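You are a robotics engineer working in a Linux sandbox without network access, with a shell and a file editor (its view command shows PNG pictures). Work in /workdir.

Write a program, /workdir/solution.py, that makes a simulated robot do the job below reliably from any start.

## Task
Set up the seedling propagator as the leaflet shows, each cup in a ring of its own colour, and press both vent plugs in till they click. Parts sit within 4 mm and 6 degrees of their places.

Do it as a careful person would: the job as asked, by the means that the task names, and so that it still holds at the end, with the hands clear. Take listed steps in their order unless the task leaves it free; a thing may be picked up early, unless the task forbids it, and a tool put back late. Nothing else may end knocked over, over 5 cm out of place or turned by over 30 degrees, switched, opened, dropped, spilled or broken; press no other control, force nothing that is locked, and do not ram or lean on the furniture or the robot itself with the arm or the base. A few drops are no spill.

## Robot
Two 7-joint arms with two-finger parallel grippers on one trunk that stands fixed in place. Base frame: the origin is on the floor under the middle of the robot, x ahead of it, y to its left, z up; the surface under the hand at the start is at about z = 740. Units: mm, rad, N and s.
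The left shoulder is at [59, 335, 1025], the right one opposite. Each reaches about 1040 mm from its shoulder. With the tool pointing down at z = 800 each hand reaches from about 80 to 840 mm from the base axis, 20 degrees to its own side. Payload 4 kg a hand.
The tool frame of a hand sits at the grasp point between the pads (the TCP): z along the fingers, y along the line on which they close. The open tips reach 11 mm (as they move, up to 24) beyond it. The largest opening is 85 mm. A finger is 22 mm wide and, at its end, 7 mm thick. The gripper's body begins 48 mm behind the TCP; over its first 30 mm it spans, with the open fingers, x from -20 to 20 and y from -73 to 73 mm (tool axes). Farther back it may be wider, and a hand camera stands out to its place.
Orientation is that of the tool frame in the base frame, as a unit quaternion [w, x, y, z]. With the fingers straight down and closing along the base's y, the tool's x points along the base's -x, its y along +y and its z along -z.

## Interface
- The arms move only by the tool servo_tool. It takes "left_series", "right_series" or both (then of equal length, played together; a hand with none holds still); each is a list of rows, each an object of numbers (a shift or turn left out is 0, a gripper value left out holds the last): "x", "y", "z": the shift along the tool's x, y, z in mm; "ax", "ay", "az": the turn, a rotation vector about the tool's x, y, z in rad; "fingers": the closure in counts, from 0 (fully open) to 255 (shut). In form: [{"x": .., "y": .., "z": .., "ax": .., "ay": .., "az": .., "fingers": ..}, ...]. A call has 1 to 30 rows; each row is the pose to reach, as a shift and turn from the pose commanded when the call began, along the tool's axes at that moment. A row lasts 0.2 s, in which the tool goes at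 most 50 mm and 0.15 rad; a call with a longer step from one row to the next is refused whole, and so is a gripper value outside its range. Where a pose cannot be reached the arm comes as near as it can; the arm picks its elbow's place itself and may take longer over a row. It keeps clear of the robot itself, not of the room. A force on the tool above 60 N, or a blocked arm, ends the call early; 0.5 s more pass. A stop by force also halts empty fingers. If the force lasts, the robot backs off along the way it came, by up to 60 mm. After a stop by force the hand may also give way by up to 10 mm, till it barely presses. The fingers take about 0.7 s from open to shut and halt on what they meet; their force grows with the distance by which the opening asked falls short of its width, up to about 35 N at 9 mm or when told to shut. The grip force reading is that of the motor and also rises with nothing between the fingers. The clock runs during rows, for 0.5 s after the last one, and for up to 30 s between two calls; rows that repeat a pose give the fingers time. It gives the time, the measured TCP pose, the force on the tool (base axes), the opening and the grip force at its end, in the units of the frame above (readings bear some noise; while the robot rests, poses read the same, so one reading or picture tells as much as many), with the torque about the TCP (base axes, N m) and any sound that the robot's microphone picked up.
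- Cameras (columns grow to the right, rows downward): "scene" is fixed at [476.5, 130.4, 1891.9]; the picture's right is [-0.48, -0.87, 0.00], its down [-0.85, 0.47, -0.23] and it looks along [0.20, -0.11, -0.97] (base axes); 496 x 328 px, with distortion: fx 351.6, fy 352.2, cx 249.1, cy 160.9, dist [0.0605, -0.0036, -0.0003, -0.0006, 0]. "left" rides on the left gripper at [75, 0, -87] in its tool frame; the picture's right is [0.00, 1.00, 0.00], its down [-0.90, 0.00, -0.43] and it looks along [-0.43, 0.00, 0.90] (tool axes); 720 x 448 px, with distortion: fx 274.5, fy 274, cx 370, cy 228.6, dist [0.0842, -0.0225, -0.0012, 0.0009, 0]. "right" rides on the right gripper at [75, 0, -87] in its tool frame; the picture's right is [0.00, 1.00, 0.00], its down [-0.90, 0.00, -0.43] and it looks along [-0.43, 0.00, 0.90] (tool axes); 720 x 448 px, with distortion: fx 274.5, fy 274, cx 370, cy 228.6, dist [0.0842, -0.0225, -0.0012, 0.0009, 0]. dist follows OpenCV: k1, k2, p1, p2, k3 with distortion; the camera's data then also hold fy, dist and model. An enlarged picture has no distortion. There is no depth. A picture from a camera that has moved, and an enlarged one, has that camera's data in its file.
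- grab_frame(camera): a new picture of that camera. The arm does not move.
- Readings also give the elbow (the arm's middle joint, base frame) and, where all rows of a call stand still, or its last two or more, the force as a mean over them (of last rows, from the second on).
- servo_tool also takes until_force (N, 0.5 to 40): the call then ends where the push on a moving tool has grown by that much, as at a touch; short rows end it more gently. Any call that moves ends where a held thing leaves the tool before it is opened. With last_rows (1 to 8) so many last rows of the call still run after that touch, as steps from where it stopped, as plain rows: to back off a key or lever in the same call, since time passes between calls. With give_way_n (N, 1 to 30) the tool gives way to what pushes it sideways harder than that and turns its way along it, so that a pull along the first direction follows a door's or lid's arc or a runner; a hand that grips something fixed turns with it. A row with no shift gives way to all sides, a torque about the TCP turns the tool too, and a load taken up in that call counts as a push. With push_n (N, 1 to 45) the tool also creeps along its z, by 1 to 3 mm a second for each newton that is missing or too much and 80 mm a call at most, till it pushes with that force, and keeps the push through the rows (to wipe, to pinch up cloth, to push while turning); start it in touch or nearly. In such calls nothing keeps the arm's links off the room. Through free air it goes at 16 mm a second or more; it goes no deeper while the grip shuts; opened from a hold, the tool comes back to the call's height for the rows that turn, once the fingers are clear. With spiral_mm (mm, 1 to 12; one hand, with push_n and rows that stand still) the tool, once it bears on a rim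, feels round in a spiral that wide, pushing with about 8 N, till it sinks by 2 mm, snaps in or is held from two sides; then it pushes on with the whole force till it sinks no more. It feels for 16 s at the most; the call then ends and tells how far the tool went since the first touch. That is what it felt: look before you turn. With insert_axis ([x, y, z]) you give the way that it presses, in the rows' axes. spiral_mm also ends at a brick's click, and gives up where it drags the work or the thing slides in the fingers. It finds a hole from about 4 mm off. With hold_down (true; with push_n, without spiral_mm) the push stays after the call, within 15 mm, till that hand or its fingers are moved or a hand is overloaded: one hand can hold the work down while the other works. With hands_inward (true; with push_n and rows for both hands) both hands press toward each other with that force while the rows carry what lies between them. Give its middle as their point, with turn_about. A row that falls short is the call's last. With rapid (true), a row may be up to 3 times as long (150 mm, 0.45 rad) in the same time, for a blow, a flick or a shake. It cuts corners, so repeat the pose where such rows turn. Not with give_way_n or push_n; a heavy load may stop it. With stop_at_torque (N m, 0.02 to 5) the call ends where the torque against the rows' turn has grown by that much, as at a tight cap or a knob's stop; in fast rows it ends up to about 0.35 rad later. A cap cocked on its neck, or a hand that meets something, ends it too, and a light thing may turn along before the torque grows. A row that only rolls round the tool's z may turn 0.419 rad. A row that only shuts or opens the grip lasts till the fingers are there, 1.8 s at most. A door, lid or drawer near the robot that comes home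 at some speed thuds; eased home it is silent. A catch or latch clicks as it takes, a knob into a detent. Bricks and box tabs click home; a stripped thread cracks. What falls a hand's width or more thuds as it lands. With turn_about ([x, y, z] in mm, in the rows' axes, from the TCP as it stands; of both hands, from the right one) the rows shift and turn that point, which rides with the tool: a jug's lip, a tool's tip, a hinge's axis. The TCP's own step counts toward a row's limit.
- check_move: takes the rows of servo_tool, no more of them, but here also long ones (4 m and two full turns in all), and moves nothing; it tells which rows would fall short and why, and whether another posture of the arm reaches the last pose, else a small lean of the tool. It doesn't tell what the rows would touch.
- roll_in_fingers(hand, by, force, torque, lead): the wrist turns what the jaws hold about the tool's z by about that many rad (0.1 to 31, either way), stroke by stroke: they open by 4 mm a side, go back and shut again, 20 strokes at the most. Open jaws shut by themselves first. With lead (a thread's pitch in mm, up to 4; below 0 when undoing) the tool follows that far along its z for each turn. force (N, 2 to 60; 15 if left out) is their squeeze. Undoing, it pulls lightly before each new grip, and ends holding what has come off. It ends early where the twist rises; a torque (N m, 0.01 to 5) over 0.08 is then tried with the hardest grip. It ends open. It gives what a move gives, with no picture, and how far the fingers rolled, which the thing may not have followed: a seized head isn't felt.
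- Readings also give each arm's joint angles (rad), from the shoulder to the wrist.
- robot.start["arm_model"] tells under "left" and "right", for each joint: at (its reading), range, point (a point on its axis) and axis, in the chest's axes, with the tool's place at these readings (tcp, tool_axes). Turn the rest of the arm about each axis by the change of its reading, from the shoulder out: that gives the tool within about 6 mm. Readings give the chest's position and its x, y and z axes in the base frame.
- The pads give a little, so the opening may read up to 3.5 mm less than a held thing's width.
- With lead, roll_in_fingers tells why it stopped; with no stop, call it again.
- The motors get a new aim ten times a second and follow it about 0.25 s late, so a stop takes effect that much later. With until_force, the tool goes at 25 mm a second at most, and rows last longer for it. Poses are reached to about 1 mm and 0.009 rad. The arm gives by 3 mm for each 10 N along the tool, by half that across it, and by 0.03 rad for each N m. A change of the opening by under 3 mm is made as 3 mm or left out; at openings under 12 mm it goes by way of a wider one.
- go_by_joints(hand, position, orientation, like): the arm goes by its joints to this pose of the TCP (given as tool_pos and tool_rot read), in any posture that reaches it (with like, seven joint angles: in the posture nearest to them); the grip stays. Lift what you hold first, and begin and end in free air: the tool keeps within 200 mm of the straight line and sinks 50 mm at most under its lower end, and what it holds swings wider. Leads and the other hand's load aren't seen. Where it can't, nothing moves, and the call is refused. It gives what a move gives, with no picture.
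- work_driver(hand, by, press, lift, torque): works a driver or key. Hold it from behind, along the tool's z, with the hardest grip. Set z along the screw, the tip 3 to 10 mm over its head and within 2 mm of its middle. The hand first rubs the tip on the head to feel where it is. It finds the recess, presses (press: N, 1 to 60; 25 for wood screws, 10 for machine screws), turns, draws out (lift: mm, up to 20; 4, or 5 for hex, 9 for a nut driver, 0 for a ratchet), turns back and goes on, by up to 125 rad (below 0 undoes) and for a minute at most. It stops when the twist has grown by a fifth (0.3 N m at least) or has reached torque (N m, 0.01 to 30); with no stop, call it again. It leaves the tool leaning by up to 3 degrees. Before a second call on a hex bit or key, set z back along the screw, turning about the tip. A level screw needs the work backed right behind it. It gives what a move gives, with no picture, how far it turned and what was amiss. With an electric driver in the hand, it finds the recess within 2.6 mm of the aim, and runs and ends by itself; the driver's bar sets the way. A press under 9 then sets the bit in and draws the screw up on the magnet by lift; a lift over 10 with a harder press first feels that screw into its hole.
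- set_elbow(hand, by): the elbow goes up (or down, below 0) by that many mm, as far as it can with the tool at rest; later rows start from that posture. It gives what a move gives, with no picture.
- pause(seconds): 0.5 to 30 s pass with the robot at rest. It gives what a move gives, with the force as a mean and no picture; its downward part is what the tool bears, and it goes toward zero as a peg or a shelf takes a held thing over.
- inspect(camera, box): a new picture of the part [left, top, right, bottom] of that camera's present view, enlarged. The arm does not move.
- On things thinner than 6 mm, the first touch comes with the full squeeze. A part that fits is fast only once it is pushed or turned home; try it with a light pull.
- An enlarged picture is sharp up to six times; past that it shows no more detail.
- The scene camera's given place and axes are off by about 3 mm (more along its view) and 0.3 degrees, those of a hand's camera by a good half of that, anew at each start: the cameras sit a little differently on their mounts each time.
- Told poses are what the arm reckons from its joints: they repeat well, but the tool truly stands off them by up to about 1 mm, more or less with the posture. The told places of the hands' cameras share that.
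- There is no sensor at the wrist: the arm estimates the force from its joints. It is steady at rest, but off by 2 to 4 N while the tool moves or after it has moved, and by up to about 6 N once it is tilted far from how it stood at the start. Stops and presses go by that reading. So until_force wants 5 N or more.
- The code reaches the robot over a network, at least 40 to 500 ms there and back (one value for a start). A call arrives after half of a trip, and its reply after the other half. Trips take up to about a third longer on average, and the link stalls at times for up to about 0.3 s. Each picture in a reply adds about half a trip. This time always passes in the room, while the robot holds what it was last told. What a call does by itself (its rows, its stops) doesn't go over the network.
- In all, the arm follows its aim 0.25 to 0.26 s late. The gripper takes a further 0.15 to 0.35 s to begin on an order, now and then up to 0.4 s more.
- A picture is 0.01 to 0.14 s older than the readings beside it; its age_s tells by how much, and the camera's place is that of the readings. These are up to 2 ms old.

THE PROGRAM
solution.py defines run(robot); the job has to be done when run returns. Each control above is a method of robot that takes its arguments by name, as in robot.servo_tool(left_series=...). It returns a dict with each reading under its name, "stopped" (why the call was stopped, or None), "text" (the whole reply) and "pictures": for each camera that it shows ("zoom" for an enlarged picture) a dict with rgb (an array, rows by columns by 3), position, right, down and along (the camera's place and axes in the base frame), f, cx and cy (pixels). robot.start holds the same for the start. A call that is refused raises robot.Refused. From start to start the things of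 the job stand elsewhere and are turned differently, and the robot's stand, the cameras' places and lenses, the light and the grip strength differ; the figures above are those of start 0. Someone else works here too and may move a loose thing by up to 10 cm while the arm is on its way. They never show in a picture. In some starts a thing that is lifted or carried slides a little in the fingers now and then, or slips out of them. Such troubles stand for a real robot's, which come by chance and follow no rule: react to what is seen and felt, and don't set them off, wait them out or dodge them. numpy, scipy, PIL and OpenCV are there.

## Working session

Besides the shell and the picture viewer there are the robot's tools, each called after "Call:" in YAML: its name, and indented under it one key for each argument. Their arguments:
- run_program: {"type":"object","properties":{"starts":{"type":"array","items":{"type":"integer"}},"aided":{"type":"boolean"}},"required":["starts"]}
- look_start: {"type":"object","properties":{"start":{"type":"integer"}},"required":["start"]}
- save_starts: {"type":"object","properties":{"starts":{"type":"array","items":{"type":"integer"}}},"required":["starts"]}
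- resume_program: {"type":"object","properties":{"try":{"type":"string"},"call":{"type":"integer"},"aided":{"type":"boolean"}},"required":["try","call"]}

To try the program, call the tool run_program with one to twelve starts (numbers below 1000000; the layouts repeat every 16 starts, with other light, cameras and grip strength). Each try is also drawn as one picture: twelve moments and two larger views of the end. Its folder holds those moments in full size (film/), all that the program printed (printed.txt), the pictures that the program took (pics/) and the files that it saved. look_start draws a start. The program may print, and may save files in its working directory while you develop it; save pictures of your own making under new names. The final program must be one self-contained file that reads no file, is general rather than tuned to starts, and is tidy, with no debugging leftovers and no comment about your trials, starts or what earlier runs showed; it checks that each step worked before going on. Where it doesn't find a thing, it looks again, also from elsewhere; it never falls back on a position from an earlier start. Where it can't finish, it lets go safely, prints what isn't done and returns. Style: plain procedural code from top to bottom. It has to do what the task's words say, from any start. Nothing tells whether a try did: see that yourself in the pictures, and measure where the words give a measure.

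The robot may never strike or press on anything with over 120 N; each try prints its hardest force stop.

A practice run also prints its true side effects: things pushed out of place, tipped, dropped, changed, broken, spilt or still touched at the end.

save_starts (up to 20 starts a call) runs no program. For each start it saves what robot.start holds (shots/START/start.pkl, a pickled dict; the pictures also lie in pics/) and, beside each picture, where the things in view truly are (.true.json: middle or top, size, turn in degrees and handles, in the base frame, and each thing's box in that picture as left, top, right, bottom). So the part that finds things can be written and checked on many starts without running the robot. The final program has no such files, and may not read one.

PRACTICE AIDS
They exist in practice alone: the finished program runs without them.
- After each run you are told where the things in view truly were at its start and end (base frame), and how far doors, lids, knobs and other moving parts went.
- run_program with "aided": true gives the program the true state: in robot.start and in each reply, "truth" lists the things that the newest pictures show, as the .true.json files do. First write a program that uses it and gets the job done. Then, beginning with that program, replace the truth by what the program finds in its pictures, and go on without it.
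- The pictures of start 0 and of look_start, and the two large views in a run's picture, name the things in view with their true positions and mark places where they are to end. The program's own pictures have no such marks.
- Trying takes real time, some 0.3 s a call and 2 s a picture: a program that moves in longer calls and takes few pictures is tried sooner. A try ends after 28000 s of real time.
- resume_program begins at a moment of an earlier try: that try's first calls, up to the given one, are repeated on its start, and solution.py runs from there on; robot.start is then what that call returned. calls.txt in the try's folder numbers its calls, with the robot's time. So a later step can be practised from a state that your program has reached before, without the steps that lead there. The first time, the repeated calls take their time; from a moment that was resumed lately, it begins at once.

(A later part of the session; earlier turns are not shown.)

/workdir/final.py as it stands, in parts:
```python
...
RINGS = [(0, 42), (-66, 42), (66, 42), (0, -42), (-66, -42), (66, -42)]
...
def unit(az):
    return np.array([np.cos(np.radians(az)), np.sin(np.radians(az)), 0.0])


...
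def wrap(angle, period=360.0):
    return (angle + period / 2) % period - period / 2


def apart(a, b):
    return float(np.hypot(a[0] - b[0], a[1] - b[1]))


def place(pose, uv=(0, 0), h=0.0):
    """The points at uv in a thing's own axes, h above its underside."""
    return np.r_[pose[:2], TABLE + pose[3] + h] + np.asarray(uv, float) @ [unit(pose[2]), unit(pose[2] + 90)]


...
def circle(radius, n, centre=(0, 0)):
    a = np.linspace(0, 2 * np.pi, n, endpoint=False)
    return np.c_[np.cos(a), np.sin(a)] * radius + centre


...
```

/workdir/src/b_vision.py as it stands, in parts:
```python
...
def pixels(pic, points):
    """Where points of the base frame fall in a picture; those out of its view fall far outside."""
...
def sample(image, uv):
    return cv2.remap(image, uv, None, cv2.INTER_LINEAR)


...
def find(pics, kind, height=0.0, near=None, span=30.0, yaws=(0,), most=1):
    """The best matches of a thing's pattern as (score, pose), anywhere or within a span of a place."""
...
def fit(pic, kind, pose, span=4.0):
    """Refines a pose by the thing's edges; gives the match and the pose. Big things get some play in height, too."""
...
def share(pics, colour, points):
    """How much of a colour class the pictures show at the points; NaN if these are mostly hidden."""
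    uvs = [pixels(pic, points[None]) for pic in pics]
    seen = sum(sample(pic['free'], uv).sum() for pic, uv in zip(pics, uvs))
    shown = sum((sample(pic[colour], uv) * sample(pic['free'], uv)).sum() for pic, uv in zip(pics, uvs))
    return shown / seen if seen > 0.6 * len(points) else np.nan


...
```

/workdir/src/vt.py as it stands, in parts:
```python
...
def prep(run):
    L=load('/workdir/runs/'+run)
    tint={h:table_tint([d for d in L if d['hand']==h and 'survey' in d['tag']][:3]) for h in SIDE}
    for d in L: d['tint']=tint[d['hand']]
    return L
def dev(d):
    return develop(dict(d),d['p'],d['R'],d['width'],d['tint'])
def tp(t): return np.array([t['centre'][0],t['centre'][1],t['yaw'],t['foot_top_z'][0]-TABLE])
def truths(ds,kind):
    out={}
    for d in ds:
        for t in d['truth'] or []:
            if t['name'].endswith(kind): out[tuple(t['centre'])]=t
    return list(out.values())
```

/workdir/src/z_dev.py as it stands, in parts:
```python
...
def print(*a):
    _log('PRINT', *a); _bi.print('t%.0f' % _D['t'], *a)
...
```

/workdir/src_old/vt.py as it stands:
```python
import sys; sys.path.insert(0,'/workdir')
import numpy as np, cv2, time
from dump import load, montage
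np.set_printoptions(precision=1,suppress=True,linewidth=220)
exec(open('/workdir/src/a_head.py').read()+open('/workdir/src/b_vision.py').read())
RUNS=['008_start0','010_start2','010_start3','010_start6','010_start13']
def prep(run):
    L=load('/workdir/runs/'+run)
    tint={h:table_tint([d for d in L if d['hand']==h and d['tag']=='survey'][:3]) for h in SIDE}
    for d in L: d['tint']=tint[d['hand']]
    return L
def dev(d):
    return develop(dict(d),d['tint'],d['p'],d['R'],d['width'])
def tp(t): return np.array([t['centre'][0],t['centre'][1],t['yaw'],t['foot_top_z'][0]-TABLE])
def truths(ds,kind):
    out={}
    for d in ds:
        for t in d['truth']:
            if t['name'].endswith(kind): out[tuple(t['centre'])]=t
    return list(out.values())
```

Call:
run_program:
  starts: [32,33,34,35,36,37,39,45]
  aided: true

```text
start 32: the program ran to its end; ended at 532 s after 288 calls; force stops 0; side effects: none; picture: runs/015_start32/film.png
truly, at the start (base frame, mm): deck leg middle [535.0, -5.0, 762.0], turned -88.0 degrees; deck leg middle [555.0, 201.0, 762.0], turned -133.0 degrees; deck leg middle [564.0, 299.0, 762.0], turned -104.0 degrees; deck leg middle [572.0, 421.0, 762.0], turned -180.0 degrees; cup deck middle [803.0, -324.0, 756.0], turned -87.0 degrees; red seedling cup middle [597.0, -274.0, 782.0], turned -106.0 degrees; white seedling cup middle [605.0, -71.0, 782.0], turned -7.0 degrees; yellow seedling cup middle [654.0, -455.0, 782.0], turned -37.0 degrees; yellow seedling cup middle [616.0, 3.0, 782.0], turned 62.0 degrees; white seedling cup middle [608.0, -201.0, 782.0], turned 110.0 degrees; red seedling cup middle [647.0, -350.0, 782.0], turned 90.0 degrees; clear dome middle [763.0, 273.0, 805.0], turned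 -96.0 degrees; vent plug middle [541.0, -169.0, 749.0], turned 12.0 degrees; vent plug middle [570.0, 104.0, 749.0], turned 96.0 degrees; propagator base middle [773.0, -45.0, 755.0], turned -90.0 degrees
truly, at the end (base frame, mm): deck leg middle [711.0, -142.0, 766.0], turned -124.0 degrees; deck leg middle [836.0, -143.0, 766.0], turned 176.0 degrees; deck leg middle [838.0, 55.0, 766.0], turned -127.0 degrees; deck leg middle [712.0, 56.0, 766.0], turned 169.0 degrees; cup deck middle [774.0, -43.0, 794.0], turned -91.0 degrees; red seedling cup middle [817.0, 23.0, 791.0], turned -131.0 degrees; white seedling cup middle [731.0, -42.0, 791.0], turned -9.0 degrees; yellow seedling cup middle [816.0, -109.0, 791.0], turned 39.0 degrees; yellow seedling cup middle [733.0, 25.0, 791.0], turned 48.0 degrees; white seedling cup middle [817.0, -43.0, 791.0], turned 147.0 degrees; red seedling cup middle [732.0, -109.0, 791.0], turned 138.0 degrees; clear dome middle [775.0, -45.0, 823.0], turned -90.0 degrees; vent plug middle [774.0, -120.0, 874.0], turned 9.0 degrees; vent plug middle [775.0, 30.0, 874.0], turned 99.0 degrees
t532 The propagator is set up.
t532 calls 288 elbow-wall 196 cpu 56

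start 33: the program ran to its end; ended at 545 s after 285 calls; force stops 0; side effects: none; picture: runs/015_start33/film.png
truly, at the start (base frame, mm): deck leg middle [621.0, 227.0, 762.0], turned -176.0 degrees; deck leg middle [640.0, 160.0, 762.0], turned -162.0 degrees; deck leg middle [622.0, 316.0, 762.0], turned -158.0 degrees; deck leg middle [546.0, 21.0, 762.0], turned 100.0 degrees; cup deck middle [879.0, -361.0, 756.0], turned 77.0 degrees; red seedling cup middle [688.0, -318.0, 782.0], turned -50.0 degrees; white seedling cup middle [586.0, -357.0, 782.0], turned -128.0 degrees; yellow seedling cup middle [568.0, -47.0, 782.0], turned 31.0 degrees; yellow seedling cup middle [581.0, -254.0, 782.0], turned 75.0 degrees; white seedling cup middle [559.0, -498.0, 782.0], turned 113.0 degrees; red seedling cup middle [678.0, -237.0, 782.0], turned 16.0 degrees; clear dome middle [798.0, 289.0, 805.0], turned -97.0 degrees; vent plug middle [598.0, 35.0, 749.0], turned 76.0 degrees; vent plug middle [589.0, -136.0, 749.0], turned 68.0 degrees; propagator base middle [773.0, -45.0, 755.0], turned -90.0 degrees
truly, at the end (base frame, mm): deck leg middle [831.0, 54.0, 766.0], turned 158.0 degrees; deck leg middle [831.0, -144.0, 766.0], turned -176.0 degrees; deck leg middle [705.0, 54.0, 766.0], turned -148.0 degrees; deck leg middle [705.0, -144.0, 766.0], turned 125.0 degrees; cup deck middle [769.0, -45.0, 794.0], turned 90.0 degrees; red seedling cup middle [725.0, -111.0, 791.0], turned -5.0 degrees; white seedling cup middle [726.0, -44.0, 791.0], turned -103.0 degrees; yellow seedling cup middle [727.0, 22.0, 791.0], turned 21.0 degrees; yellow seedling cup middle [810.0, -112.0, 791.0], turned 133.0 degrees; white seedling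 cup middle [812.0, -44.0, 791.0], turned 126.0 degrees; red seedling cup middle [812.0, 22.0, 791.0], turned 6.0 degrees; clear dome middle [768.0, -46.0, 823.0], turned -90.0 degrees; vent plug middle [768.0, 29.0, 874.0], turned 79.0 degrees; vent plug middle [768.0, -121.0, 874.0], turned 68.0 degrees
t545 The propagator is set up.
t545 calls 285 elbow-wall 166 cpu 58

start 34: the program ran to its end; ended at 623 s after 313 calls; force stops 0; side effects: none; picture: runs/015_start34/film.png
truly, at the start (base frame, mm): deck leg middle [642.0, 162.0, 762.0], turned 152.0 degrees; deck leg middle [596.0, 456.0, 762.0], turned 114.0 degrees; deck leg middle [624.0, 279.0, 762.0], turned 155.0 degrees; deck leg middle [595.0, 112.0, 762.0], turned -45.0 degrees; cup deck middle [913.0, -286.0, 756.0], turned -113.0 degrees; red seedling cup middle [713.0, -363.0, 782.0], turned -168.0 degrees; white seedling cup middle [630.0, -413.0, 782.0], turned -12.0 degrees; yellow seedling cup middle [563.0, -160.0, 782.0], turned 131.0 degrees; yellow seedling cup middle [581.0, -272.0, 782.0], turned -172.0 degrees; white seedling cup middle [630.0, -41.0, 782.0], turned -164.0 degrees; red seedling cup middle [722.0, -203.0, 782.0], turned 122.0 degrees; clear dome middle [764.0, 322.0, 805.0], turned -91.0 degrees; vent plug middle [538.0, 236.0, 749.0], turned 80.0 degrees; vent plug middle [569.0, -21.0, 749.0], turned 16.0 degrees; propagator base middle [773.0, 5.0, 755.0], turned -90.0 degrees
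truly, at the end (base frame, mm): deck leg middle [710.0, -96.0, 766.0], turned 117.0 degrees; deck leg middle [710.0, 102.0, 766.0], turned 104.0 degrees; deck leg middle [836.0, 103.0, 766.0], turned 138.0 degrees; deck leg middle [836.0, -95.0, 766.0], turned -52.0 degrees; cup deck middle [774.0, 3.0, 794.0], turned -90.0 degrees; red seedling cup middle [731.0, -64.0, 791.0], turned -117.0 degrees; white seedling cup middle [732.0, 2.0, 791.0], turned 18.0 degrees; yellow seedling cup middle [731.0, 69.0, 791.0], turned 132.0 degrees; yellow seedling cup middle [817.0, -63.0, 791.0], turned -110.0 degrees; white seedling cup middle [815.0, 2.0, 791.0], turned 172.0 degrees; red seedling cup middle [815.0, 68.0, 791.0], turned 90.0 degrees; clear dome middle [773.0, 3.0, 823.0], turned -90.0 degrees; vent plug middle [773.0, 78.0, 874.0], turned 74.0 degrees; vent plug middle [773.0, -72.0, 874.0], turned 8.0 degrees
t123 Looking again, as a dome has been moved
t623 The propagator is set up.
t623 calls 313 elbow-wall 158 cpu 74

start 35: the program ran to its end; ended at 629 s after 295 calls; force stops 0; side effects: none; picture: runs/015_start35/film.png
truly, at the start (base frame, mm): deck leg middle [634.0, 153.0, 762.0], turned -123.0 degrees; deck leg middle [602.0, 363.0, 762.0], turned 19.0 degrees; deck leg middle [647.0, 340.0, 762.0], turned 30.0 degrees; deck leg middle [503.0, 172.0, 762.0], turned -98.0 degrees; cup deck middle [871.0, -390.0, 756.0], turned 46.0 degrees; red seedling cup middle [572.0, -3.0, 782.0], turned -105.0 degrees; white seedling cup middle [563.0, -257.0, 782.0], turned 75.0 degrees; yellow seedling cup middle [619.0, -374.0, 782.0], turned -63.0 degrees; yellow seedling cup middle [736.0, -201.0, 782.0], turned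 159.0 degrees; white seedling cup middle [633.0, -82.0, 782.0], turned 90.0 degrees; red seedling cup middle [652.0, -193.0, 782.0], turned -27.0 degrees; clear dome middle [790.0, 328.0, 805.0], turned -87.0 degrees; vent plug middle [565.0, 122.0, 749.0], turned -17.0 degrees; vent plug middle [576.0, -125.0, 749.0], turned -119.0 degrees
truly, at the end (base frame, mm): deck leg middle [712.0, -95.0, 766.0], turned 172.0 degrees; deck leg middle [712.0, 103.0, 766.0], turned 18.0 degrees; deck leg middle [838.0, 104.0, 766.0], turned 35.0 degrees; deck leg middle [838.0, -95.0, 766.0], turned -158.0 degrees; cup deck middle [775.0, 4.0, 794.0], turned 90.0 degrees; red seedling cup middle [817.0, 70.0, 791.0], turned -142.0 degrees; white seedling cup middle [817.0, 4.0, 791.0], turned 120.0 degrees; yellow seedling cup middle [818.0, -61.0, 791.0], turned 10.0 degrees; yellow seedling cup middle [733.0, 70.0, 791.0], turned 136.0 degrees; white seedling cup middle [733.0, 4.0, 791.0], turned 93.0 degrees; red seedling cup middle [733.0, -63.0, 791.0], turned 13.0 degrees; clear dome middle [776.0, 5.0, 823.0], turned -90.0 degrees; vent plug middle [775.0, 80.0, 874.0], turned -11.0 degrees; vent plug middle [776.0, -70.0, 874.0], turned -121.0 degrees
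t629 The propagator is set up.
t629 calls 295 elbow-wall 135 cpu 57

start 36: the program ran to its end; ended at 535 s after 316 calls; force stops 0; side effects: none; picture: runs/015_start36/film.png
truly, at the start (base frame, mm): deck leg middle [573.0, -174.0, 762.0], turned 50.0 degrees; deck leg middle [727.0, 70.0, 762.0], turned -167.0 degrees; deck leg middle [664.0, -51.0, 762.0], turned -14.0 degrees; deck leg middle [607.0, 45.0, 762.0], turned -58.0 degrees; cup deck middle [849.0, -394.0, 756.0], turned 89.0 degrees; red seedling cup middle [683.0, -503.0, 782.0], turned -66.0 degrees; white seedling cup middle [706.0, -412.0, 782.0], turned -111.0 degrees; yellow seedling cup middle [647.0, -129.0, 782.0], turned 114.0 degrees; yellow seedling cup middle [671.0, -207.0, 782.0], turned -68.0 degrees; white seedling cup middle [670.0, -321.0, 782.0], turned 88.0 degrees; red seedling cup middle [609.0, -399.0, 782.0], turned 11.0 degrees; clear dome middle [804.0, 270.0, 805.0], turned -68.0 degrees; vent plug middle [611.0, -269.0, 749.0], turned -26.0 degrees; vent plug middle [628.0, 184.0, 749.0], turned -158.0 degrees; propagator base middle [823.0, -95.0, 755.0], turned -90.0 degrees
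truly, at the end (base frame, mm): deck leg middle [761.0, 3.0, 766.0], turned -120.0 degrees; deck leg middle [756.0, -196.0, 766.0], turned -18.0 degrees; deck leg middle [887.0, 0.0, 766.0], turned -71.0 degrees; cup deck middle [821.0, -98.0, 794.0], turned 88.0 degrees; red seedling cup middle [777.0, -162.0, 791.0], turned -9.0 degrees; white seedling cup middle [864.0, -99.0, 791.0], turned -70.0 degrees; yellow seedling cup middle [781.0, -31.0, 791.0], turned 103.0 degrees; yellow seedling cup middle [860.0, -165.0, 791.0], turned -28.0 degrees; white seedling cup middle [779.0, -97.0, 791.0], turned 104.0 degrees; red seedling cup middle [866.0, -32.0, 791.0], turned 16.0 degrees; clear dome middle [821.0, -99.0, 823.0], turned -92.0 degrees; vent plug middle [819.0, -174.0, 874.0], turned -22.0 degrees; vent plug middle [824.0, -24.0, 874.0], turned -173.0 degrees
t535 The propagator is set up.
t535 calls 316 elbow-wall 204 cpu 56

start 37: the program ran to its end; ended at 531 s after 292 calls; force stops 0; side effects: none; picture: runs/015_start37/film.png
truly, at the start (base frame, mm): deck leg middle [573.0, 32.0, 762.0], turned -1.0 degrees; deck leg middle [604.0, 313.0, 762.0], turned -76.0 degrees; deck leg middle [687.0, 441.0, 762.0], turned 138.0 degrees; deck leg middle [628.0, 239.0, 762.0], turned -123.0 degrees; cup deck middle [812.0, -338.0, 756.0], turned -86.0 degrees; red seedling cup middle [652.0, -226.0, 782.0], turned -88.0 degrees; white seedling cup middle [669.0, -303.0, 782.0], turned -144.0 degrees; yellow seedling cup middle [538.0, -261.0, 782.0], turned -127.0 degrees; yellow seedling cup middle [601.0, -458.0, 782.0], turned 156.0 degrees; white seedling cup middle [529.0, -362.0, 782.0], turned 27.0 degrees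; red seedling cup middle [606.0, -83.0, 782.0], turned -125.0 degrees; clear dome middle [939.0, 301.0, 805.0], turned -172.0 degrees; vent plug middle [577.0, -181.0, 749.0], turned 75.0 degrees; vent plug middle [712.0, 142.0, 749.0], turned 143.0 degrees
truly, at the end (base frame, mm): deck leg middle [711.0, -146.0, 766.0], turned 13.0 degrees; deck leg middle [836.0, 53.0, 766.0], turned -62.0 degrees; deck leg middle [710.0, 52.0, 766.0], turned 137.0 degrees; deck leg middle [837.0, -145.0, 766.0], turned -144.0 degrees; cup deck middle [774.0, -47.0, 794.0], turned -90.0 degrees; red seedling cup middle [732.0, -114.0, 791.0], turned -52.0 degrees; white seedling cup middle [817.0, -48.0, 791.0], turned -168.0 degrees; yellow seedling cup middle [732.0, 20.0, 791.0], turned -122.0 degrees; yellow seedling cup middle [816.0, -113.0, 791.0], turned -126.0 degrees; white seedling cup middle [732.0, -47.0, 791.0], turned 54.0 degrees; red seedling cup middle [816.0, 19.0, 791.0], turned -163.0 degrees; clear dome middle [774.0, -46.0, 823.0], turned -90.0 degrees; vent plug middle [774.0, -121.0, 874.0], turned 66.0 degrees; vent plug middle [774.0, 29.0, 874.0], turned 126.0 degrees
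t531 The propagator is set up.
t531 calls 292 elbow-wall 101 cpu 61

start 39: the program ran to its end; ended at 788 s after 400 calls; force stops 0; side effects: none; picture: runs/015_start39/film.png
truly, at the start (base frame, mm): deck leg middle [655.0, 290.0, 762.0], turned 28.0 degrees; deck leg middle [592.0, -39.0, 762.0], turned -129.0 degrees; deck leg middle [677.0, -2.0, 762.0], turned -81.0 degrees; deck leg middle [569.0, 153.0, 762.0], turned -140.0 degrees; cup deck middle [908.0, -483.0, 756.0], turned -163.0 degrees; red seedling cup middle [634.0, -153.0, 782.0], turned 150.0 degrees; white seedling cup middle [669.0, -251.0, 782.0], turned 43.0 degrees; yellow seedling cup middle [597.0, -476.0, 782.0], turned 117.0 degrees; yellow seedling cup middle [767.0, -292.0, 782.0], turned -1.0 degrees; white seedling cup middle [621.0, -353.0, 782.0], turned -61.0 degrees; red seedling cup middle [701.0, -388.0, 782.0], turned -132.0 degrees; clear dome middle [867.0, 274.0, 805.0], turned 15.0 degrees; vent plug middle [706.0, 74.0, 749.0], turned 66.0 degrees; vent plug middle [699.0, 122.0, 749.0], turned -1.0 degrees
truly, at the end (base frame, mm): deck leg middle [763.0, 4.0, 766.0], turned 38.0 degrees; deck leg middle [765.0, -194.0, 766.0], turned -105.0 degrees; deck leg middle [889.0, 5.0, 766.0], turned -160.0 degrees; cup deck middle [828.0, -95.0, 794.0], turned -89.0 degrees; red seedling cup middle [870.0, -28.0, 791.0], turned 155.0 degrees; white seedling cup middle [870.0, -93.0, 791.0], turned 41.0 degrees; yellow seedling cup middle [870.0, -160.0, 791.0], turned 173.0 degrees; yellow seedling cup middle [787.0, -29.0, 791.0], turned 0.0 degrees; white seedling cup middle [787.0, -95.0, 791.0], turned -41.0 degrees; red seedling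 cup middle [788.0, -160.0, 791.0], turned -84.0 degrees; clear dome middle [828.0, -94.0, 823.0], turned -89.0 degrees; vent plug middle [830.0, -169.0, 874.0], turned 29.0 degrees; vent plug middle [827.0, -19.0, 874.0], turned 24.0 degrees
t270 Looking again, as the deck is not between the fingers
t611 Looking again, as the right hand did not get through: stopped in row 5 (right hand): the held thing left the tool; the commanded pose is now the measured one
t788 The propagator is set up.
t788 calls 400 elbow-wall 130 cpu 101

start 45: the program ran to its end; ended at 553 s after 267 calls; force stops 0; side effects: none; picture: runs/015_start45/film.png
truly, at the start (base frame, mm): deck leg middle [581.0, -5.0, 762.0], turned -151.0 degrees; deck leg middle [659.0, 292.0, 762.0], turned 83.0 degrees; deck leg middle [651.0, 478.0, 762.0], turned -79.0 degrees; deck leg middle [742.0, 295.0, 762.0], turned 111.0 degrees; cup deck middle [881.0, -226.0, 756.0], turned -85.0 degrees; red seedling cup middle [665.0, -116.0, 782.0], turned -83.0 degrees; white seedling cup middle [627.0, 98.0, 782.0], turned -27.0 degrees; yellow seedling cup middle [722.0, -439.0, 782.0], turned -180.0 degrees; yellow seedling cup middle [661.0, -206.0, 782.0], turned 21.0 degrees; white seedling cup middle [601.0, -299.0, 782.0], turned -27.0 degrees; red seedling cup middle [718.0, -304.0, 782.0], turned -144.0 degrees; clear dome middle [1026.0, 402.0, 805.0], turned -174.0 degrees; vent plug middle [587.0, -231.0, 749.0], turned 126.0 degrees; vent plug middle [594.0, 208.0, 749.0], turned 35.0 degrees; propagator base middle [823.0, 55.0, 755.0], turned -90.0 degrees
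truly, at the end (base frame, mm): deck leg middle [760.0, -44.0, 766.0], turned -128.0 degrees; deck leg middle [886.0, -42.0, 766.0], turned 64.0 degrees; deck leg middle [759.0, 155.0, 766.0], turned -85.0 degrees; deck leg middle [885.0, 156.0, 766.0], turned 103.0 degrees; cup deck middle [822.0, 57.0, 794.0], turned -90.0 degrees; red seedling cup middle [864.0, 124.0, 791.0], turned -93.0 degrees; white seedling cup middle [865.0, 56.0, 791.0], turned -5.0 degrees; yellow seedling cup middle [865.0, -10.0, 791.0], turned -140.0 degrees; yellow seedling cup middle [661.0, -206.0, 782.0], turned 21.0 degrees; white seedling cup middle [779.0, 56.0, 791.0], turned -5.0 degrees; red seedling cup middle [718.0, -304.0, 782.0], turned -144.0 degrees; clear dome middle [1026.0, 402.0, 805.0], turned -174.0 degrees; vent plug middle [587.0, -231.0, 749.0], turned 126.0 degrees; vent plug middle [594.0, 208.0, 749.0], turned 35.0 degrees
t328 Looking again, as no white cup was found
t355 Looking again, as no white cup was found
t391 Looking again, as no white cup was found
t429 Looking again, as no white cup was found
t465 Looking again, as no white cup was found
t501 Looking again, as no white cup was found
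t553 Not done: 2 cup(s) not fitted, 1 dome(s) not fitted, 2 plug(s) not fitted
t553 calls 267 elbow-wall 119 cpu 126
```

```bash
cd /workdir; grep -nE "PLAN|PRINT|SLID|pic .*seated" runs/015_start45/log.txt | cut -c1-200 | head -40; grep -n STOCK runs/015_start45/log.txt | head -2 | cut -c1-900; cat dump.py | head -30; cat src/t8.py; cat src/vt.py
```

```text
21:PLAN leg [742.5 297.5   0.    0. ] -> [885. 154. -90.   4.] effort 7.7 left [-2.9 35. ] [-11.6  35. ] 15 0.1s
51:  #39 pic 9 seated/look
56:PLAN leg [660. 295.   0.   0.] -> [885.7 -41.2 -89.4   4. ] effort 7.3 left [-3.5 45. ] [-23.  45.] 15 0.1s
83:  #57 pic 13 seated/look
88:PLAN leg [650.  482.5   0.    0. ] -> [758.1 155.9 -89.5   4. ] effort 7.8 left [12.8 35. ] [ 6.7 35. ] 15 0.1s
113:  #73 pic 17 seated/look
118:PLAN leg [582.5  -2.5   0.    0. ] -> [760.9 -41.6 -89.6   4. ] effort 7.8 left [-30.1  35. ] [-6.3 35. ] 15 0.2s
146:  #92 pic 21 seated/look
151:PLAN deck [ 882.5 -222.5  -84.     0. ] -> [822.2  57.4 -89.4  38. ] effort 2.6 right [ 6. 40.] [ 0.6 40. ] 50 0.0s
181:  #111 pic 26 seated/look
186:PLAN white cup [630. 100.   0.   0.] -> [868.2  57.8 -89.3   9. ] effort 7.3 left [-20.5  35. ] [ 2.3 35. ] 45 0.1s
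212:  #128 pic 30 seated/look
217:PLAN red cup [ 667.5 -115.     0.     0. ] -> [863.2 124.3 -89.4   9. ] effort 12.1 left [-34.  40.] [-43.7  40. ] 45 0.1s
243:  #145 pic 34 seated/look
248:PLAN yellow cup [ 725.  -437.5    0.     0. ] -> [864.6  -8.4 -89.5   9. ] effort 12.7 right [-8. 40.] [30.7 40. ] 45 0.1s
275:  #163 pic 38 seated/look
280:PLAN white cup [ 605.  -297.5    0.     0. ] -> [782.8  57.6 -89.8   9. ] effort 4.8 right [ 3.5 40. ] [26.6 40. ] 45 0.1s
306:  #180 pic 42 seated/look
311:PRINT Looking again, as no white cup was found
329:PRINT Looking again, as no white cup was found
345:PRINT Looking again, as no white cup was found
361:PRINT Looking again, as no white cup was found
377:PRINT Looking again, as no white cup was found
393:PRINT Looking again, as no white cup was found
410:PRINT Not done: 2 cup(s) not fitted, 1 dome(s) not fitted, 2 plug(s) not fitted
411:PRINT calls 267 elbow-wall 119 cpu 126
20:STOCK table [892.5  67.5 -90.    0. ] None; leaflet [995. -35. -92.   0.] None; base [822.5  55.  -90.    0. ] None; leg [582.5  -2.5   0.    0. ] None; leg [742.5 297.5   0.    0. ] None; leg [660. 295.   0.   0.] None; leg [650.  482.5   0.    0. ] None; deck [ 882.5 -222.5  -84.     0. ] None; white cup [ 605.  -297.5    0.     0. ] None; yellow cup [ 725.  -437.5    0.     0. ] None; white cup [630. 100.   0.   0.] None; red cup [ 667.5 -115.     0.     0. ] None; red cup [ 722.5 -302.5    0.     0. ] None; yellow cup [ 662.5 -205.     0.     0. ] None; dome [1025.   402.5 -174.     0. ] None; plug [ 590. -230.    0.    0.] None; plug [592.5 210.    0.    0. ] None
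328:STOCK table [892.5  65.  -90.    0. ] None; leaflet [995.  -37.5 -92.    0. ] None; base [822.5  57.5 -90.    0. ] None; leg [760.  -41.5 -90.    4. ] 3; leg [885.  156.5 -90.    4. ] 0; leg [885.  -41.5 -90.    4. ] 1; leg [760.  156.5 -90.    4. ] 2; deck [822.5  57.5 -90.   38. ] 0; white cup [780.5  57.5 -90.    9. ] 3; yellow cup [864.5  -8.5 -90.    9. ] 2; white cup [864.5  57.5 -90.    9. ] 0; red cup [864.5 123.5 -90.    9. ] 1; yellow cup [ 665. -205.    0.    0.] None; red cup [ 722.5 -305.     0.     0. ] None; dome [1025.   402.5 -174.     0. ] None; plug [ 590. -230.    0.    0.] None; plug [595.  207.5   0.    0. ] None
import pickle,sys,cv2,numpy as np
def load(run):
    L=pickle.load(open(run+'/log.pkl','rb'))
    for d in L: d['rgb']=cv2.imdecode(np.frombuffer(d.pop('png'),np.uint8),1)
    return L
def montage(ims,labels,cols,out,scale=1.0):
    ims=[cv2.resize(i,None,fx=scale,fy=scale,interpolation=cv2.INTER_AREA) if scale!=1 else i for i in ims]
    H=max(i.shape[0] for i in ims); W=max(i.shape[1] for i in ims)
    rows=(len(ims)+cols-1)//cols
    m=np.zeros((rows*H,cols*W,3),np.uint8)
    for k,i in enumerate(ims):
        r,c=divmod(k,cols); m[r*H:r*H+i.shape[0],c*W:c*W+i.shape[1]]=i[...,::-1]
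        cv2.putText(m,labels[k],(c*W+3,r*H+14),0,0.5,(255,0,255),1)
    cv2.imwrite(out,m)
if __name__=='__main__':
    import glob
    L=load(glob.glob('runs/'+sys.argv[1]+'*')[0])
    if len(sys.argv)==2: print([(i,d['tag']) for i,d in enumerate(L)])
    else:
        idx=[]
        for a in sys.argv[2:]:
            if ':' in a: x,y=a.split(':'); idx+=list(range(len(L)))[int(x or 0):int(y) if y else None]
            else: idx.append(int(a))
        n=len(idx); cols=2 if n<=4 else 3 if n<=12 else 4
        montage([L[i]['rgb'] for i in idx],['%d %s'%(i,L[i]['tag']) for i in idx],cols,'pics/m0.png',{2:1,3:0.7,4:0.5}[cols])
exec(open('/workdir/src/vt.py').read())
ims=[];lab=[]
L=prep(sys.argv[1])
for i in map(int,sys.argv[2].split(',')):
    p=dev(L[i]); ims.append(p['rgb']); lab.append(str(i))
    ks=sys.argv[3].split(',')
    ims.append((np.dstack([p[k]*p['free'] for k in ks])*255).astype(np.uint8)); lab.append(' '.join(ks))
montage(ims,lab,2,'pics/m0.png',0.8)
import sys; sys.path.insert(0,'/workdir')
import numpy as np, cv2, time, glob
from dump import load, montage
np.set_printoptions(precision=1,suppress=True,linewidth=220)
exec(''.join(open(f).read() for f in sorted(glob.glob('/workdir/src/[a-f]_*.py'))))
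RUNS=['008_start0','010_start2','010_start3','010_start6','010_start13']
def prep(run):
    L=load('/workdir/runs/'+run)
    tint={h:table_tint([d for d in L if d['hand']==h and 'survey' in d['tag']][:3]) for h in SIDE}
    for d in L: d['tint']=tint[d['hand']]
    return L
def dev(d):
    return develop(dict(d),d['p'],d['R'],d['width'],d['tint'])
def tp(t): return np.array([t['centre'][0],t['centre'][1],t['yaw'],t['foot_top_z'][0]-TABLE])
def truths(ds,kind):
    out={}
    for d in ds:
        for t in d['truth'] or []:
            if t['name'].endswith(kind): out[tuple(t['centre'])]=t
    return list(out.values())
```

```bash
cd /workdir; grep -nE "PLAN|PRINT|SLID" runs/015_start39/log.txt | cut -c1-200 | head -50; echo; grep -H SLID runs/015*/log.txt | cut -c1-200; python3 src/st.py 014 015
```

```text
21:PLAN leg [570. 155.   0.   0.] -> [887.5   4.  -90.    4. ] effort 7.2 right [40.7 45. ] [20.9 45. ] 15 0.1s
83:PLAN leg [592.5 -37.5   0.    0. ] -> [ 886.4 -192.1  -90.     4. ] effort 7.6 right [26.7 35. ] [-10.8  35. ] 15 0.1s
127:PLAN leg [655.  292.5   0.    0. ] -> [763.5   4.8 -89.3   4. ] effort 8.2 left [-3.7 35. ] [ 6.6 35. ] 15 0.2s
162:PLAN leg [677.5   0.    0.    0. ] -> [ 764.8 -193.8  -89.7    4. ] effort 8.4 right [26.3 30. ] [ 0.5 30. ] 15 0.2s
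197:PLAN deck [ 912.5 -482.5 -162.     0. ] -> [ 807.5 -475.  -134.4    0. ] effort 4.9 right [18. 40.] [45.6 40. ] 6 2.2s
216:PLAN deck [ 807.6 -474.5 -134.3    0.2] -> [827.9 -92.9 -89.4  38. ] effort 2.5 right [-44.3  35. ] [ 0.6 35. ] 50 0.0s
230:PRINT Looking again, as the deck is not between the fingers
248:PLAN deck [ 907.5 -460.  -135.     0. ] -> [830. -95. -90.  38.] effort 4.5 right [-45.  45.] [ 0. 45.] 50 0.0s
282:PLAN white cup [ 672.5 -252.5    0.     0. ] -> [869.  -92.9 -89.7   9. ] effort 6.1 right [ 7. 35.] [ 5.6 35. ] 45 0.1s
313:PLAN red cup [ 637.5 -152.5    0.     0. ] -> [869.8 -27.4 -89.4   9. ] effort 13.0 left [-37.4  45. ] [-32.6  45. ] 45 0.1s
344:PLAN yellow cup [ 600. -480.    0.    0.] -> [ 869.7 -161.2  -89.4    9. ] effort 12.7 right [-13.6  40. ] [41.3 40. ] 45 0.1s
378:PLAN white cup [ 625.  -352.5    0.     0. ] -> [785.5 -95.3 -89.4   9. ] effort 4.6 right [-1.6 35. ] [17. 35.] 45 0.1s
408:PLAN yellow cup [ 775.  -292.5    0.     0. ] -> [785.4 -28.7 -89.4   9. ] effort 8.3 left [-39.  55.] [-34.8  55. ] 45 0.1s
440:PLAN red cup [ 702.5 -390.     0.     0. ] -> [ 785.3 -161.2  -89.6    9. ] effort 6.0 right [-4.5 40. ] [42.5 40. ] 45 0.1s
471:PLAN dome [ 867.5  275.  -165.     0. ] -> [745.  275.  -44.4   0. ] effort 2.9 left [15. 35.] [-44.4  35. ] 12 2.7s
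490:PLAN dome [ 745.6  275.5 -224.3   -0.4] -> [827.4 -94.6 -89.4  18. ] effort 3.8 right [45.7 50. ] [ 0.6 50. ] 60 0.0s
507:SLID clear dome 610.7 tool frame [-115.4   -9.9   81.2] world [ -14.3   -1.7 -140.7] tilt 0 at [735.0, 264.0, 805.0]
509:PRINT Looking again, as the right hand did not get through: stopped in row 5 (right hand): the held thing left the tool; the commanded pose is now the measured one
525:PLAN dome [735. 265. -45.   0.] -> [827.5 -95.  -90.   18. ] effort 3.1 right [45. 50.] [ 0. 50.] 60 0.0s
565:PLAN plug [702.5 125.    0.    0. ] -> [826.5 -18.  -89.6 125. ] effort 3.4 left [-46.6  40. ] [-23.1  40. ] 26 0.1s
611:PLAN plug [707.5  75.    0.    0. ] -> [ 825.4 -170.7  -90.2  125. ] effort 2.1 right [30.1 40. ] [11.3 40. ] 26 0.1s
658:PRINT The propagator is set up.
659:PRINT calls 400 elbow-wall 130 cpu 101

runs/015_start34/log.txt:SLID clear dome 522.3 tool frame [-2.4 -0.   2.1] world [-0.8 -0.  -3.1] tilt 1 at [773.0, 4.0, 839.0]
runs/015_start39/log.txt:SLID clear dome 610.7 tool frame [-115.4   -9.9   81.2] world [ -14.3   -1.7 -140.7] tilt 0 at [735.0, 264.0, 805.0]
('aim', 'cup+deck', 'cup') 60 min 0.34 (39#44) 2nd 0.34 med 0.49
('aim', 'cup+deck', 'deck') 60 min 0.43 (39#56) 2nd 0.46 med 0.59
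('aim', 'deck+base', 'base') 10 min 0.33 (39#36) 2nd 0.34 med 0.40
('aim', 'deck+base', 'deck') 10 min 0.70 (45#25) 2nd 0.73 med 0.74
('aim', 'dome+base', 'base') 9 min 0.50 (39#76) 2nd 0.55 med 0.56
('aim', 'dome+base', 'dome') 9 min 0.56 (29#64) 2nd 0.62 med 0.66
('aim', 'leg+base', 'base') 41 min 0.42 (33#21) 2nd 0.50 med 0.66
('aim', 'leg+base', 'leg') 41 min 0.44 (32#8) 2nd 0.48 med 0.55
('aim', 'plug+dome+vent', 'dome') 18 min 0.46 (29#73) 2nd 0.46 med 0.60
('aim', 'plug+dome+vent', 'plug') 18 min 0.59 (33#66) 2nd 0.62 med 0.68
('aim', 'plug+dome+vent', 'vent') 18 min 0.53 (35#63) 2nd 0.54 med 0.57
('at', 'cup', 'cup') 58 min 0.36 (39#59) 2nd 0.37 med 0.48
('at', 'deck', 'deck') 12 min 0.08 (39#26) 2nd 0.73 med 0.74
('at', 'dome', 'dome') 14 min 0.61 (29#60) 2nd 0.66 med 0.67
('at', 'leg', 'leg') 41 min 0.42 (39#19) 2nd 0.43 med 0.50
('at', 'plug', 'plug') 18 min 0.60 (33#65) 2nd 0.62 med 0.66
('pick', 'cup', 'cup') 58 min 0.53 (36#31) 2nd 0.53 med 0.58
('pick', 'deck', 'deck') 12 min 0.75 (35#23) 2nd 0.75 med 0.77
('pick', 'dome', 'dome') 14 min 0.72 (29#59) 2nd 0.72 med 0.75
('pick', 'leg', 'leg') 42 min 0.44 (32#6) 2nd 0.45 med 0.49
('pick', 'plug', 'plug') 18 min 0.65 (22#63) 2nd 0.68 med 0.70
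('seated', 'base+deck', 'base') 10 min 0.68 (35#26) 2nd 0.68 med 0.70
('seated', 'base+deck', 'deck') 10 min 0.74 (45#26) 2nd 0.77 med 0.77
('seated', 'base+dome', 'base') 9 min 0.47 (22#57) 2nd 0.47 med 0.49
('seated', 'base+dome', 'dome') 9 min 0.57 (29#65) 2nd 0.57 med 0.60
('seated', 'base+leg', 'base') 40 min 0.56 (33#22) 2nd 0.60 med 0.67
('seated', 'base+leg', 'leg') 40 min 0.55 (29#21) 2nd 0.56 med 0.60
('seated', 'deck+cup', 'cup') 58 min 0.46 (22#34) 2nd 0.46 med 0.58
('seated', 'deck+cup', 'deck') 58 min 0.46 (22#50) 2nd 0.46 med 0.59
('seated', 'dome+plug', 'dome') 36 min 0.32 (32#65) 2nd 0.33 med 0.46
('seated', 'dome+plug', 'plug') 36 min 0.66 (29#74) 2nd 0.66 med 0.69
('sight_base', 'base', 'base') 21 min 0.63 (39#64) 2nd 0.63 med 0.67
('leg', 'base') 41 mean [-0.2  0.1 -0.1] sd [1.5 1.2 0.3] max [4.1 4.1 0.7]
('deck', 'base') 10 mean [1.1 0.8 0.1] sd [1.9 1.5 0.4] max [4.8 4.  0.8]
('deck', 'sighted') 10 mean [-0.   0.2 -0.1] sd [0.7 0.7 0.4] max [1.4 2.  1. ]
('cup', 'deck') 60 mean [-0.1  0.  -0.3] sd [0.6 0.6 0.2] max [1.4 1.3 0.8]
('dome', 'base') 9 mean [-0.6 -0.1 -0.1] sd [0.7 0.6 0.3] max [1.5 1.1 0.8]
('dome', 'sighted') 9 mean [-0.6 -0.1 -0. ] sd [0.4 0.5 0.3] max [1.  1.  0.9]
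('plug', 'dome') 18 mean [-0.  -0.1 -0. ] sd [0.5 0.5 0.3] max [1.  1.1 0.7]
('plug', 'vent') 18 mean [-0.1 -0.   0. ] sd [0.7 0.5 0. ] max [2.  0.9 0. ]
```

```bash
cd /workdir; python3 src/t8.py 015_start45 26,30 red,yellow,dark; cat > src/t10.py <<'E'
exec(open('/workdir/src/vt.py').read())
for run in sorted(g for a in sys.argv[1:] for g in glob.glob('/workdir/runs/%s*'%a)):
    L=prep(run.split('/')[-1])
    for i,d in enumerate(L):
        if 'seated' in d['tag'] and d['tag'].endswith('deck'):
            p=dev(d); t=tp(truths([d],'deck')[0]); t[3]=38; t[2]=-90+wrap(t[2]+90,180)
            m,q=fit(p,'deck',t,6)
            b=tp(truths([d],'base')[0]); m2,qb=fit(p,'base',b,6); qb[3]=38
            for nm,pose in (('deckfit',q),('basefit',qb)):
                print(run[-7:],i,nm,pose, ' '.join('%.2f/%.2f'%tuple(share([p],c,place(pose,circle(25.3,24,uv),6)) for c in('red','yellow')) for uv in RINGS))
E
python3 src/t10.py 014 015
```

```text
start22 26 deckfit [ 773.4 -140.8  -89.4   38. ] 0.00/0.00 1.00/0.00 0.00/1.00 0.00/0.00 0.00/1.00 1.00/0.00
start22 26 basefit [ 773.2 -141.7  -89.4   38. ] 0.00/0.00 1.00/0.00 0.00/1.00 0.00/0.00 0.00/1.00 1.00/0.00
start29 34 deckfit [826.8  51.4 -89.6  38. ] 0.00/0.00 1.00/0.00 0.00/1.00 0.00/0.00 0.00/1.00 1.00/0.00
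start29 34 basefit [826.5  51.6 -90.   38. ] 0.00/0.00 1.00/0.00 0.00/1.00 0.00/0.00 0.00/1.00 1.00/0.00
start32 26 deckfit [774.6 -42.  -90.8  38. ] 0.00/0.00 1.00/0.00 0.00/1.00 0.00/0.00 0.00/1.00 1.00/0.00
start32 26 basefit [775.  -43.  -90.7  38. ] 0.00/0.00 1.00/0.00 0.00/1.00 0.00/0.00 0.00/1.00 1.00/0.00
start33 27 deckfit [771.9 -40.6 -90.1  38. ] 0.00/0.00 1.00/0.00 0.00/1.00 0.00/0.00 0.00/0.99 1.00/0.00
start33 27 basefit [771.6 -41.4 -89.8  38. ] 0.00/0.00 1.00/0.00 0.00/0.99 0.00/0.00 0.00/1.00 0.99/0.00
start34 33 deckfit [772.8  -0.2 -89.8  38. ] 0.00/0.00 1.00/0.00 0.00/1.00 0.00/0.00 0.00/1.00 1.00/0.00
start34 33 basefit [772.2  -0.1 -89.9  38. ] 0.00/0.00 1.00/0.00 0.00/1.00 0.00/0.00 0.00/1.00 1.00/0.00
start35 26 deckfit [776.3   3.4 -89.6  38. ] 0.00/0.00 1.00/0.00 0.00/1.00 0.00/0.00 0.00/1.00 1.00/0.00
start35 26 basefit [776.1   3.5 -90.2  38. ] 0.00/0.00 1.00/0.00 0.00/1.00 0.00/0.00 0.00/1.00 1.00/0.00
start36 26 deckfit [822.1 -97.7 -91.7  38. ] 0.00/0.00 1.00/0.00 0.00/0.77 0.00/0.00 0.00/0.41 1.00/0.00
start36 26 basefit [822.7 -97.6 -91.3  38. ] 0.00/0.00 1.00/0.00 0.00/0.76 0.00/0.00 0.00/0.42 1.00/0.00
start37 26 deckfit [773.9 -45.8 -89.9  38. ] 0.00/0.00 1.00/0.00 0.00/1.00 0.00/0.00 0.00/1.00 1.00/0.00
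start37 26 basefit [773.7 -44.9 -89.5  38. ] 0.00/0.00 1.00/0.00 0.00/1.00 0.00/0.00 0.00/0.98 1.00/0.00
start39 37 deckfit [827.9 -94.  -89.4  38. ] 0.00/0.00 1.00/0.00 0.00/1.00 0.00/0.00 0.00/1.00 1.00/0.00
start39 37 basefit [827.  -93.1 -89.7  38. ] 0.00/0.00 1.00/0.00 0.00/1.00 0.00/0.00 0.00/1.00 1.00/0.00
start45 26 deckfit [825.5  57.9 -89.3  38. ] 0.00/0.00 1.00/0.00 0.00/0.11 0.00/0.00 0.00/0.05 1.00/0.00
start45 26 basefit [826.3  56.6 -89.1  38. ] 0.00/0.00 0.99/0.00 0.00/0.09 0.00/0.00 0.00/0.04 0.86/0.00
```

View /workdir/pics/m0.png

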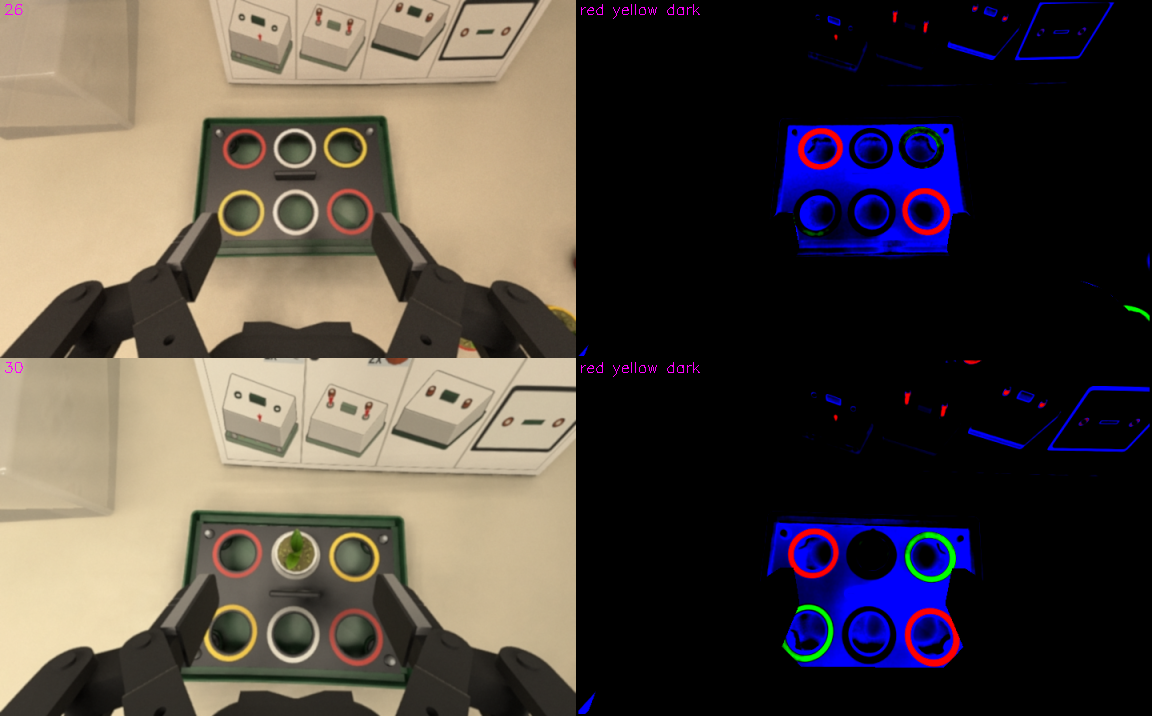

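```bash
cd /workdir; cat > src/t10.py <<'E'
exec(open('/workdir/src/vt.py').read())
import collections
def tone(pics, points):
    rows=[]
    for p in pics:
        uv=pixels(p,points[None]); lv=np.log(sample(p['levelled'],uv)[0]+0.03); fr=sample(p['free'],uv)[0]>0.5
        rows.append(np.c_[lv[:,0]-lv[:,1],lv[:,2]-lv[:,1]][fr])
    r=np.vstack(rows)
    return np.median(r,0) if len(r)>5 else np.array([np.nan]*2)
D=collections.defaultdict(list)
for run in sorted(g for a in sys.argv[1:] for g in glob.glob('/workdir/runs/%s*'%a)):
    L=prep(run.split('/')[-1])
    sv=[dev(d) for d in L[:6]]
    for sc,pose in find(sv,'cup',most=6):
        t=min(truths(L[:6],'cup'),key=lambda t:apart(t['centre'],pose))
        c=t['name'].split()[0]
        D['survey',c].append(np.r_[tone(sv,np.vstack([place(pose,circle(22,16),46)])),tone(sv,np.vstack([place(pose, circle(r, 16), h) for r, h in ((22, 46), (22, 38), (15, 25))])),[share(sv,k,np.vstack([place(pose, circle(r, 16), h) for r, h in ((22, 46), (22, 38), (15, 25))])) for k in('red','yellow')]])
    for i,d in enumerate(L):
        if 'seated' in d['tag'] and d['tag'].endswith('deck'):
            p=dev(d); t=tp(truths([d],'deck')[0]); t[3]=38; t[2]=-90+wrap(t[2]+90,180)
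            b=tp(truths([d],'base')[0]); m2,qb=fit(p,'base',b,6); qb[3]=38
            for uv,c in zip(RINGS,'white red yellow white yellow red'.split()): D['ring',c].append(tone([p],place(qb,circle(25.3,24,uv),6)))
        if d['tag'].startswith('pick') and d['tag'].endswith('cup') and d['width']>80:
            p=dev(d); z=d['p']
            t=min(truths([d],'cup'),key=lambda t:apart(t['centre'],z+30*unit(d['az']))); m,q=fit(p,'cup',tp(t),5)
            D['pick',t['name'].split()[0]].append(tone([p],place(q,circle(21.4,32),47.5)))
np.set_printoptions(precision=2)
for k in sorted(D):
    v=np.array(D[k]); print(k,len(v),'min',np.nanmin(v,0),'med',np.nanmedian(v,0),'max',np.nanmax(v,0))
E
python3 src/t10.py 013 014 015
```

```text
('pick', 'red') 19 min [ 0.34 -0.08] med [ 0.4  -0.04] max [ 0.45 -0.01]
('pick', 'white') 20 min [-0.05  0.02] med [-0.03  0.06] max [-0.03  0.07]
('pick', 'yellow') 19 min [ 0.05 -0.63] med [ 0.09 -0.44] max [ 0.1  -0.37]
('ring', 'red') 20 min [0.48 0.04] med [0.71 0.05] max [0.77 0.07]
('ring', 'white') 20 min [-0.05  0.08] med [-0.03  0.09] max [-0.03  0.1 ]
('ring', 'yellow') 20 min [ 0.01 -0.86] med [ 0.12 -0.67] max [ 0.13 -0.45]
('survey', 'red') 42 min [ 0.09 -0.18  0.11 -0.25  0.25  0.01] med [ 0.27 -0.1   0.25 -0.13  0.43  0.02] max [ 0.46 -0.05  0.39 -0.09  0.55  0.03]
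('survey', 'white') 42 min [-0.03 -0.01 -0.03 -0.03  0.    0.  ] med [-0.02  0.02 -0.02  0.    0.    0.  ] max [-0.01  0.04 -0.01  0.02  0.    0.  ]
('survey', 'yellow') 42 min [ 0.03 -0.63  0.04 -0.76  0.    0.38] med [ 0.07 -0.47  0.07 -0.54  0.    0.5 ] max [ 0.1  -0.36  0.1  -0.43  0.    0.71]
```

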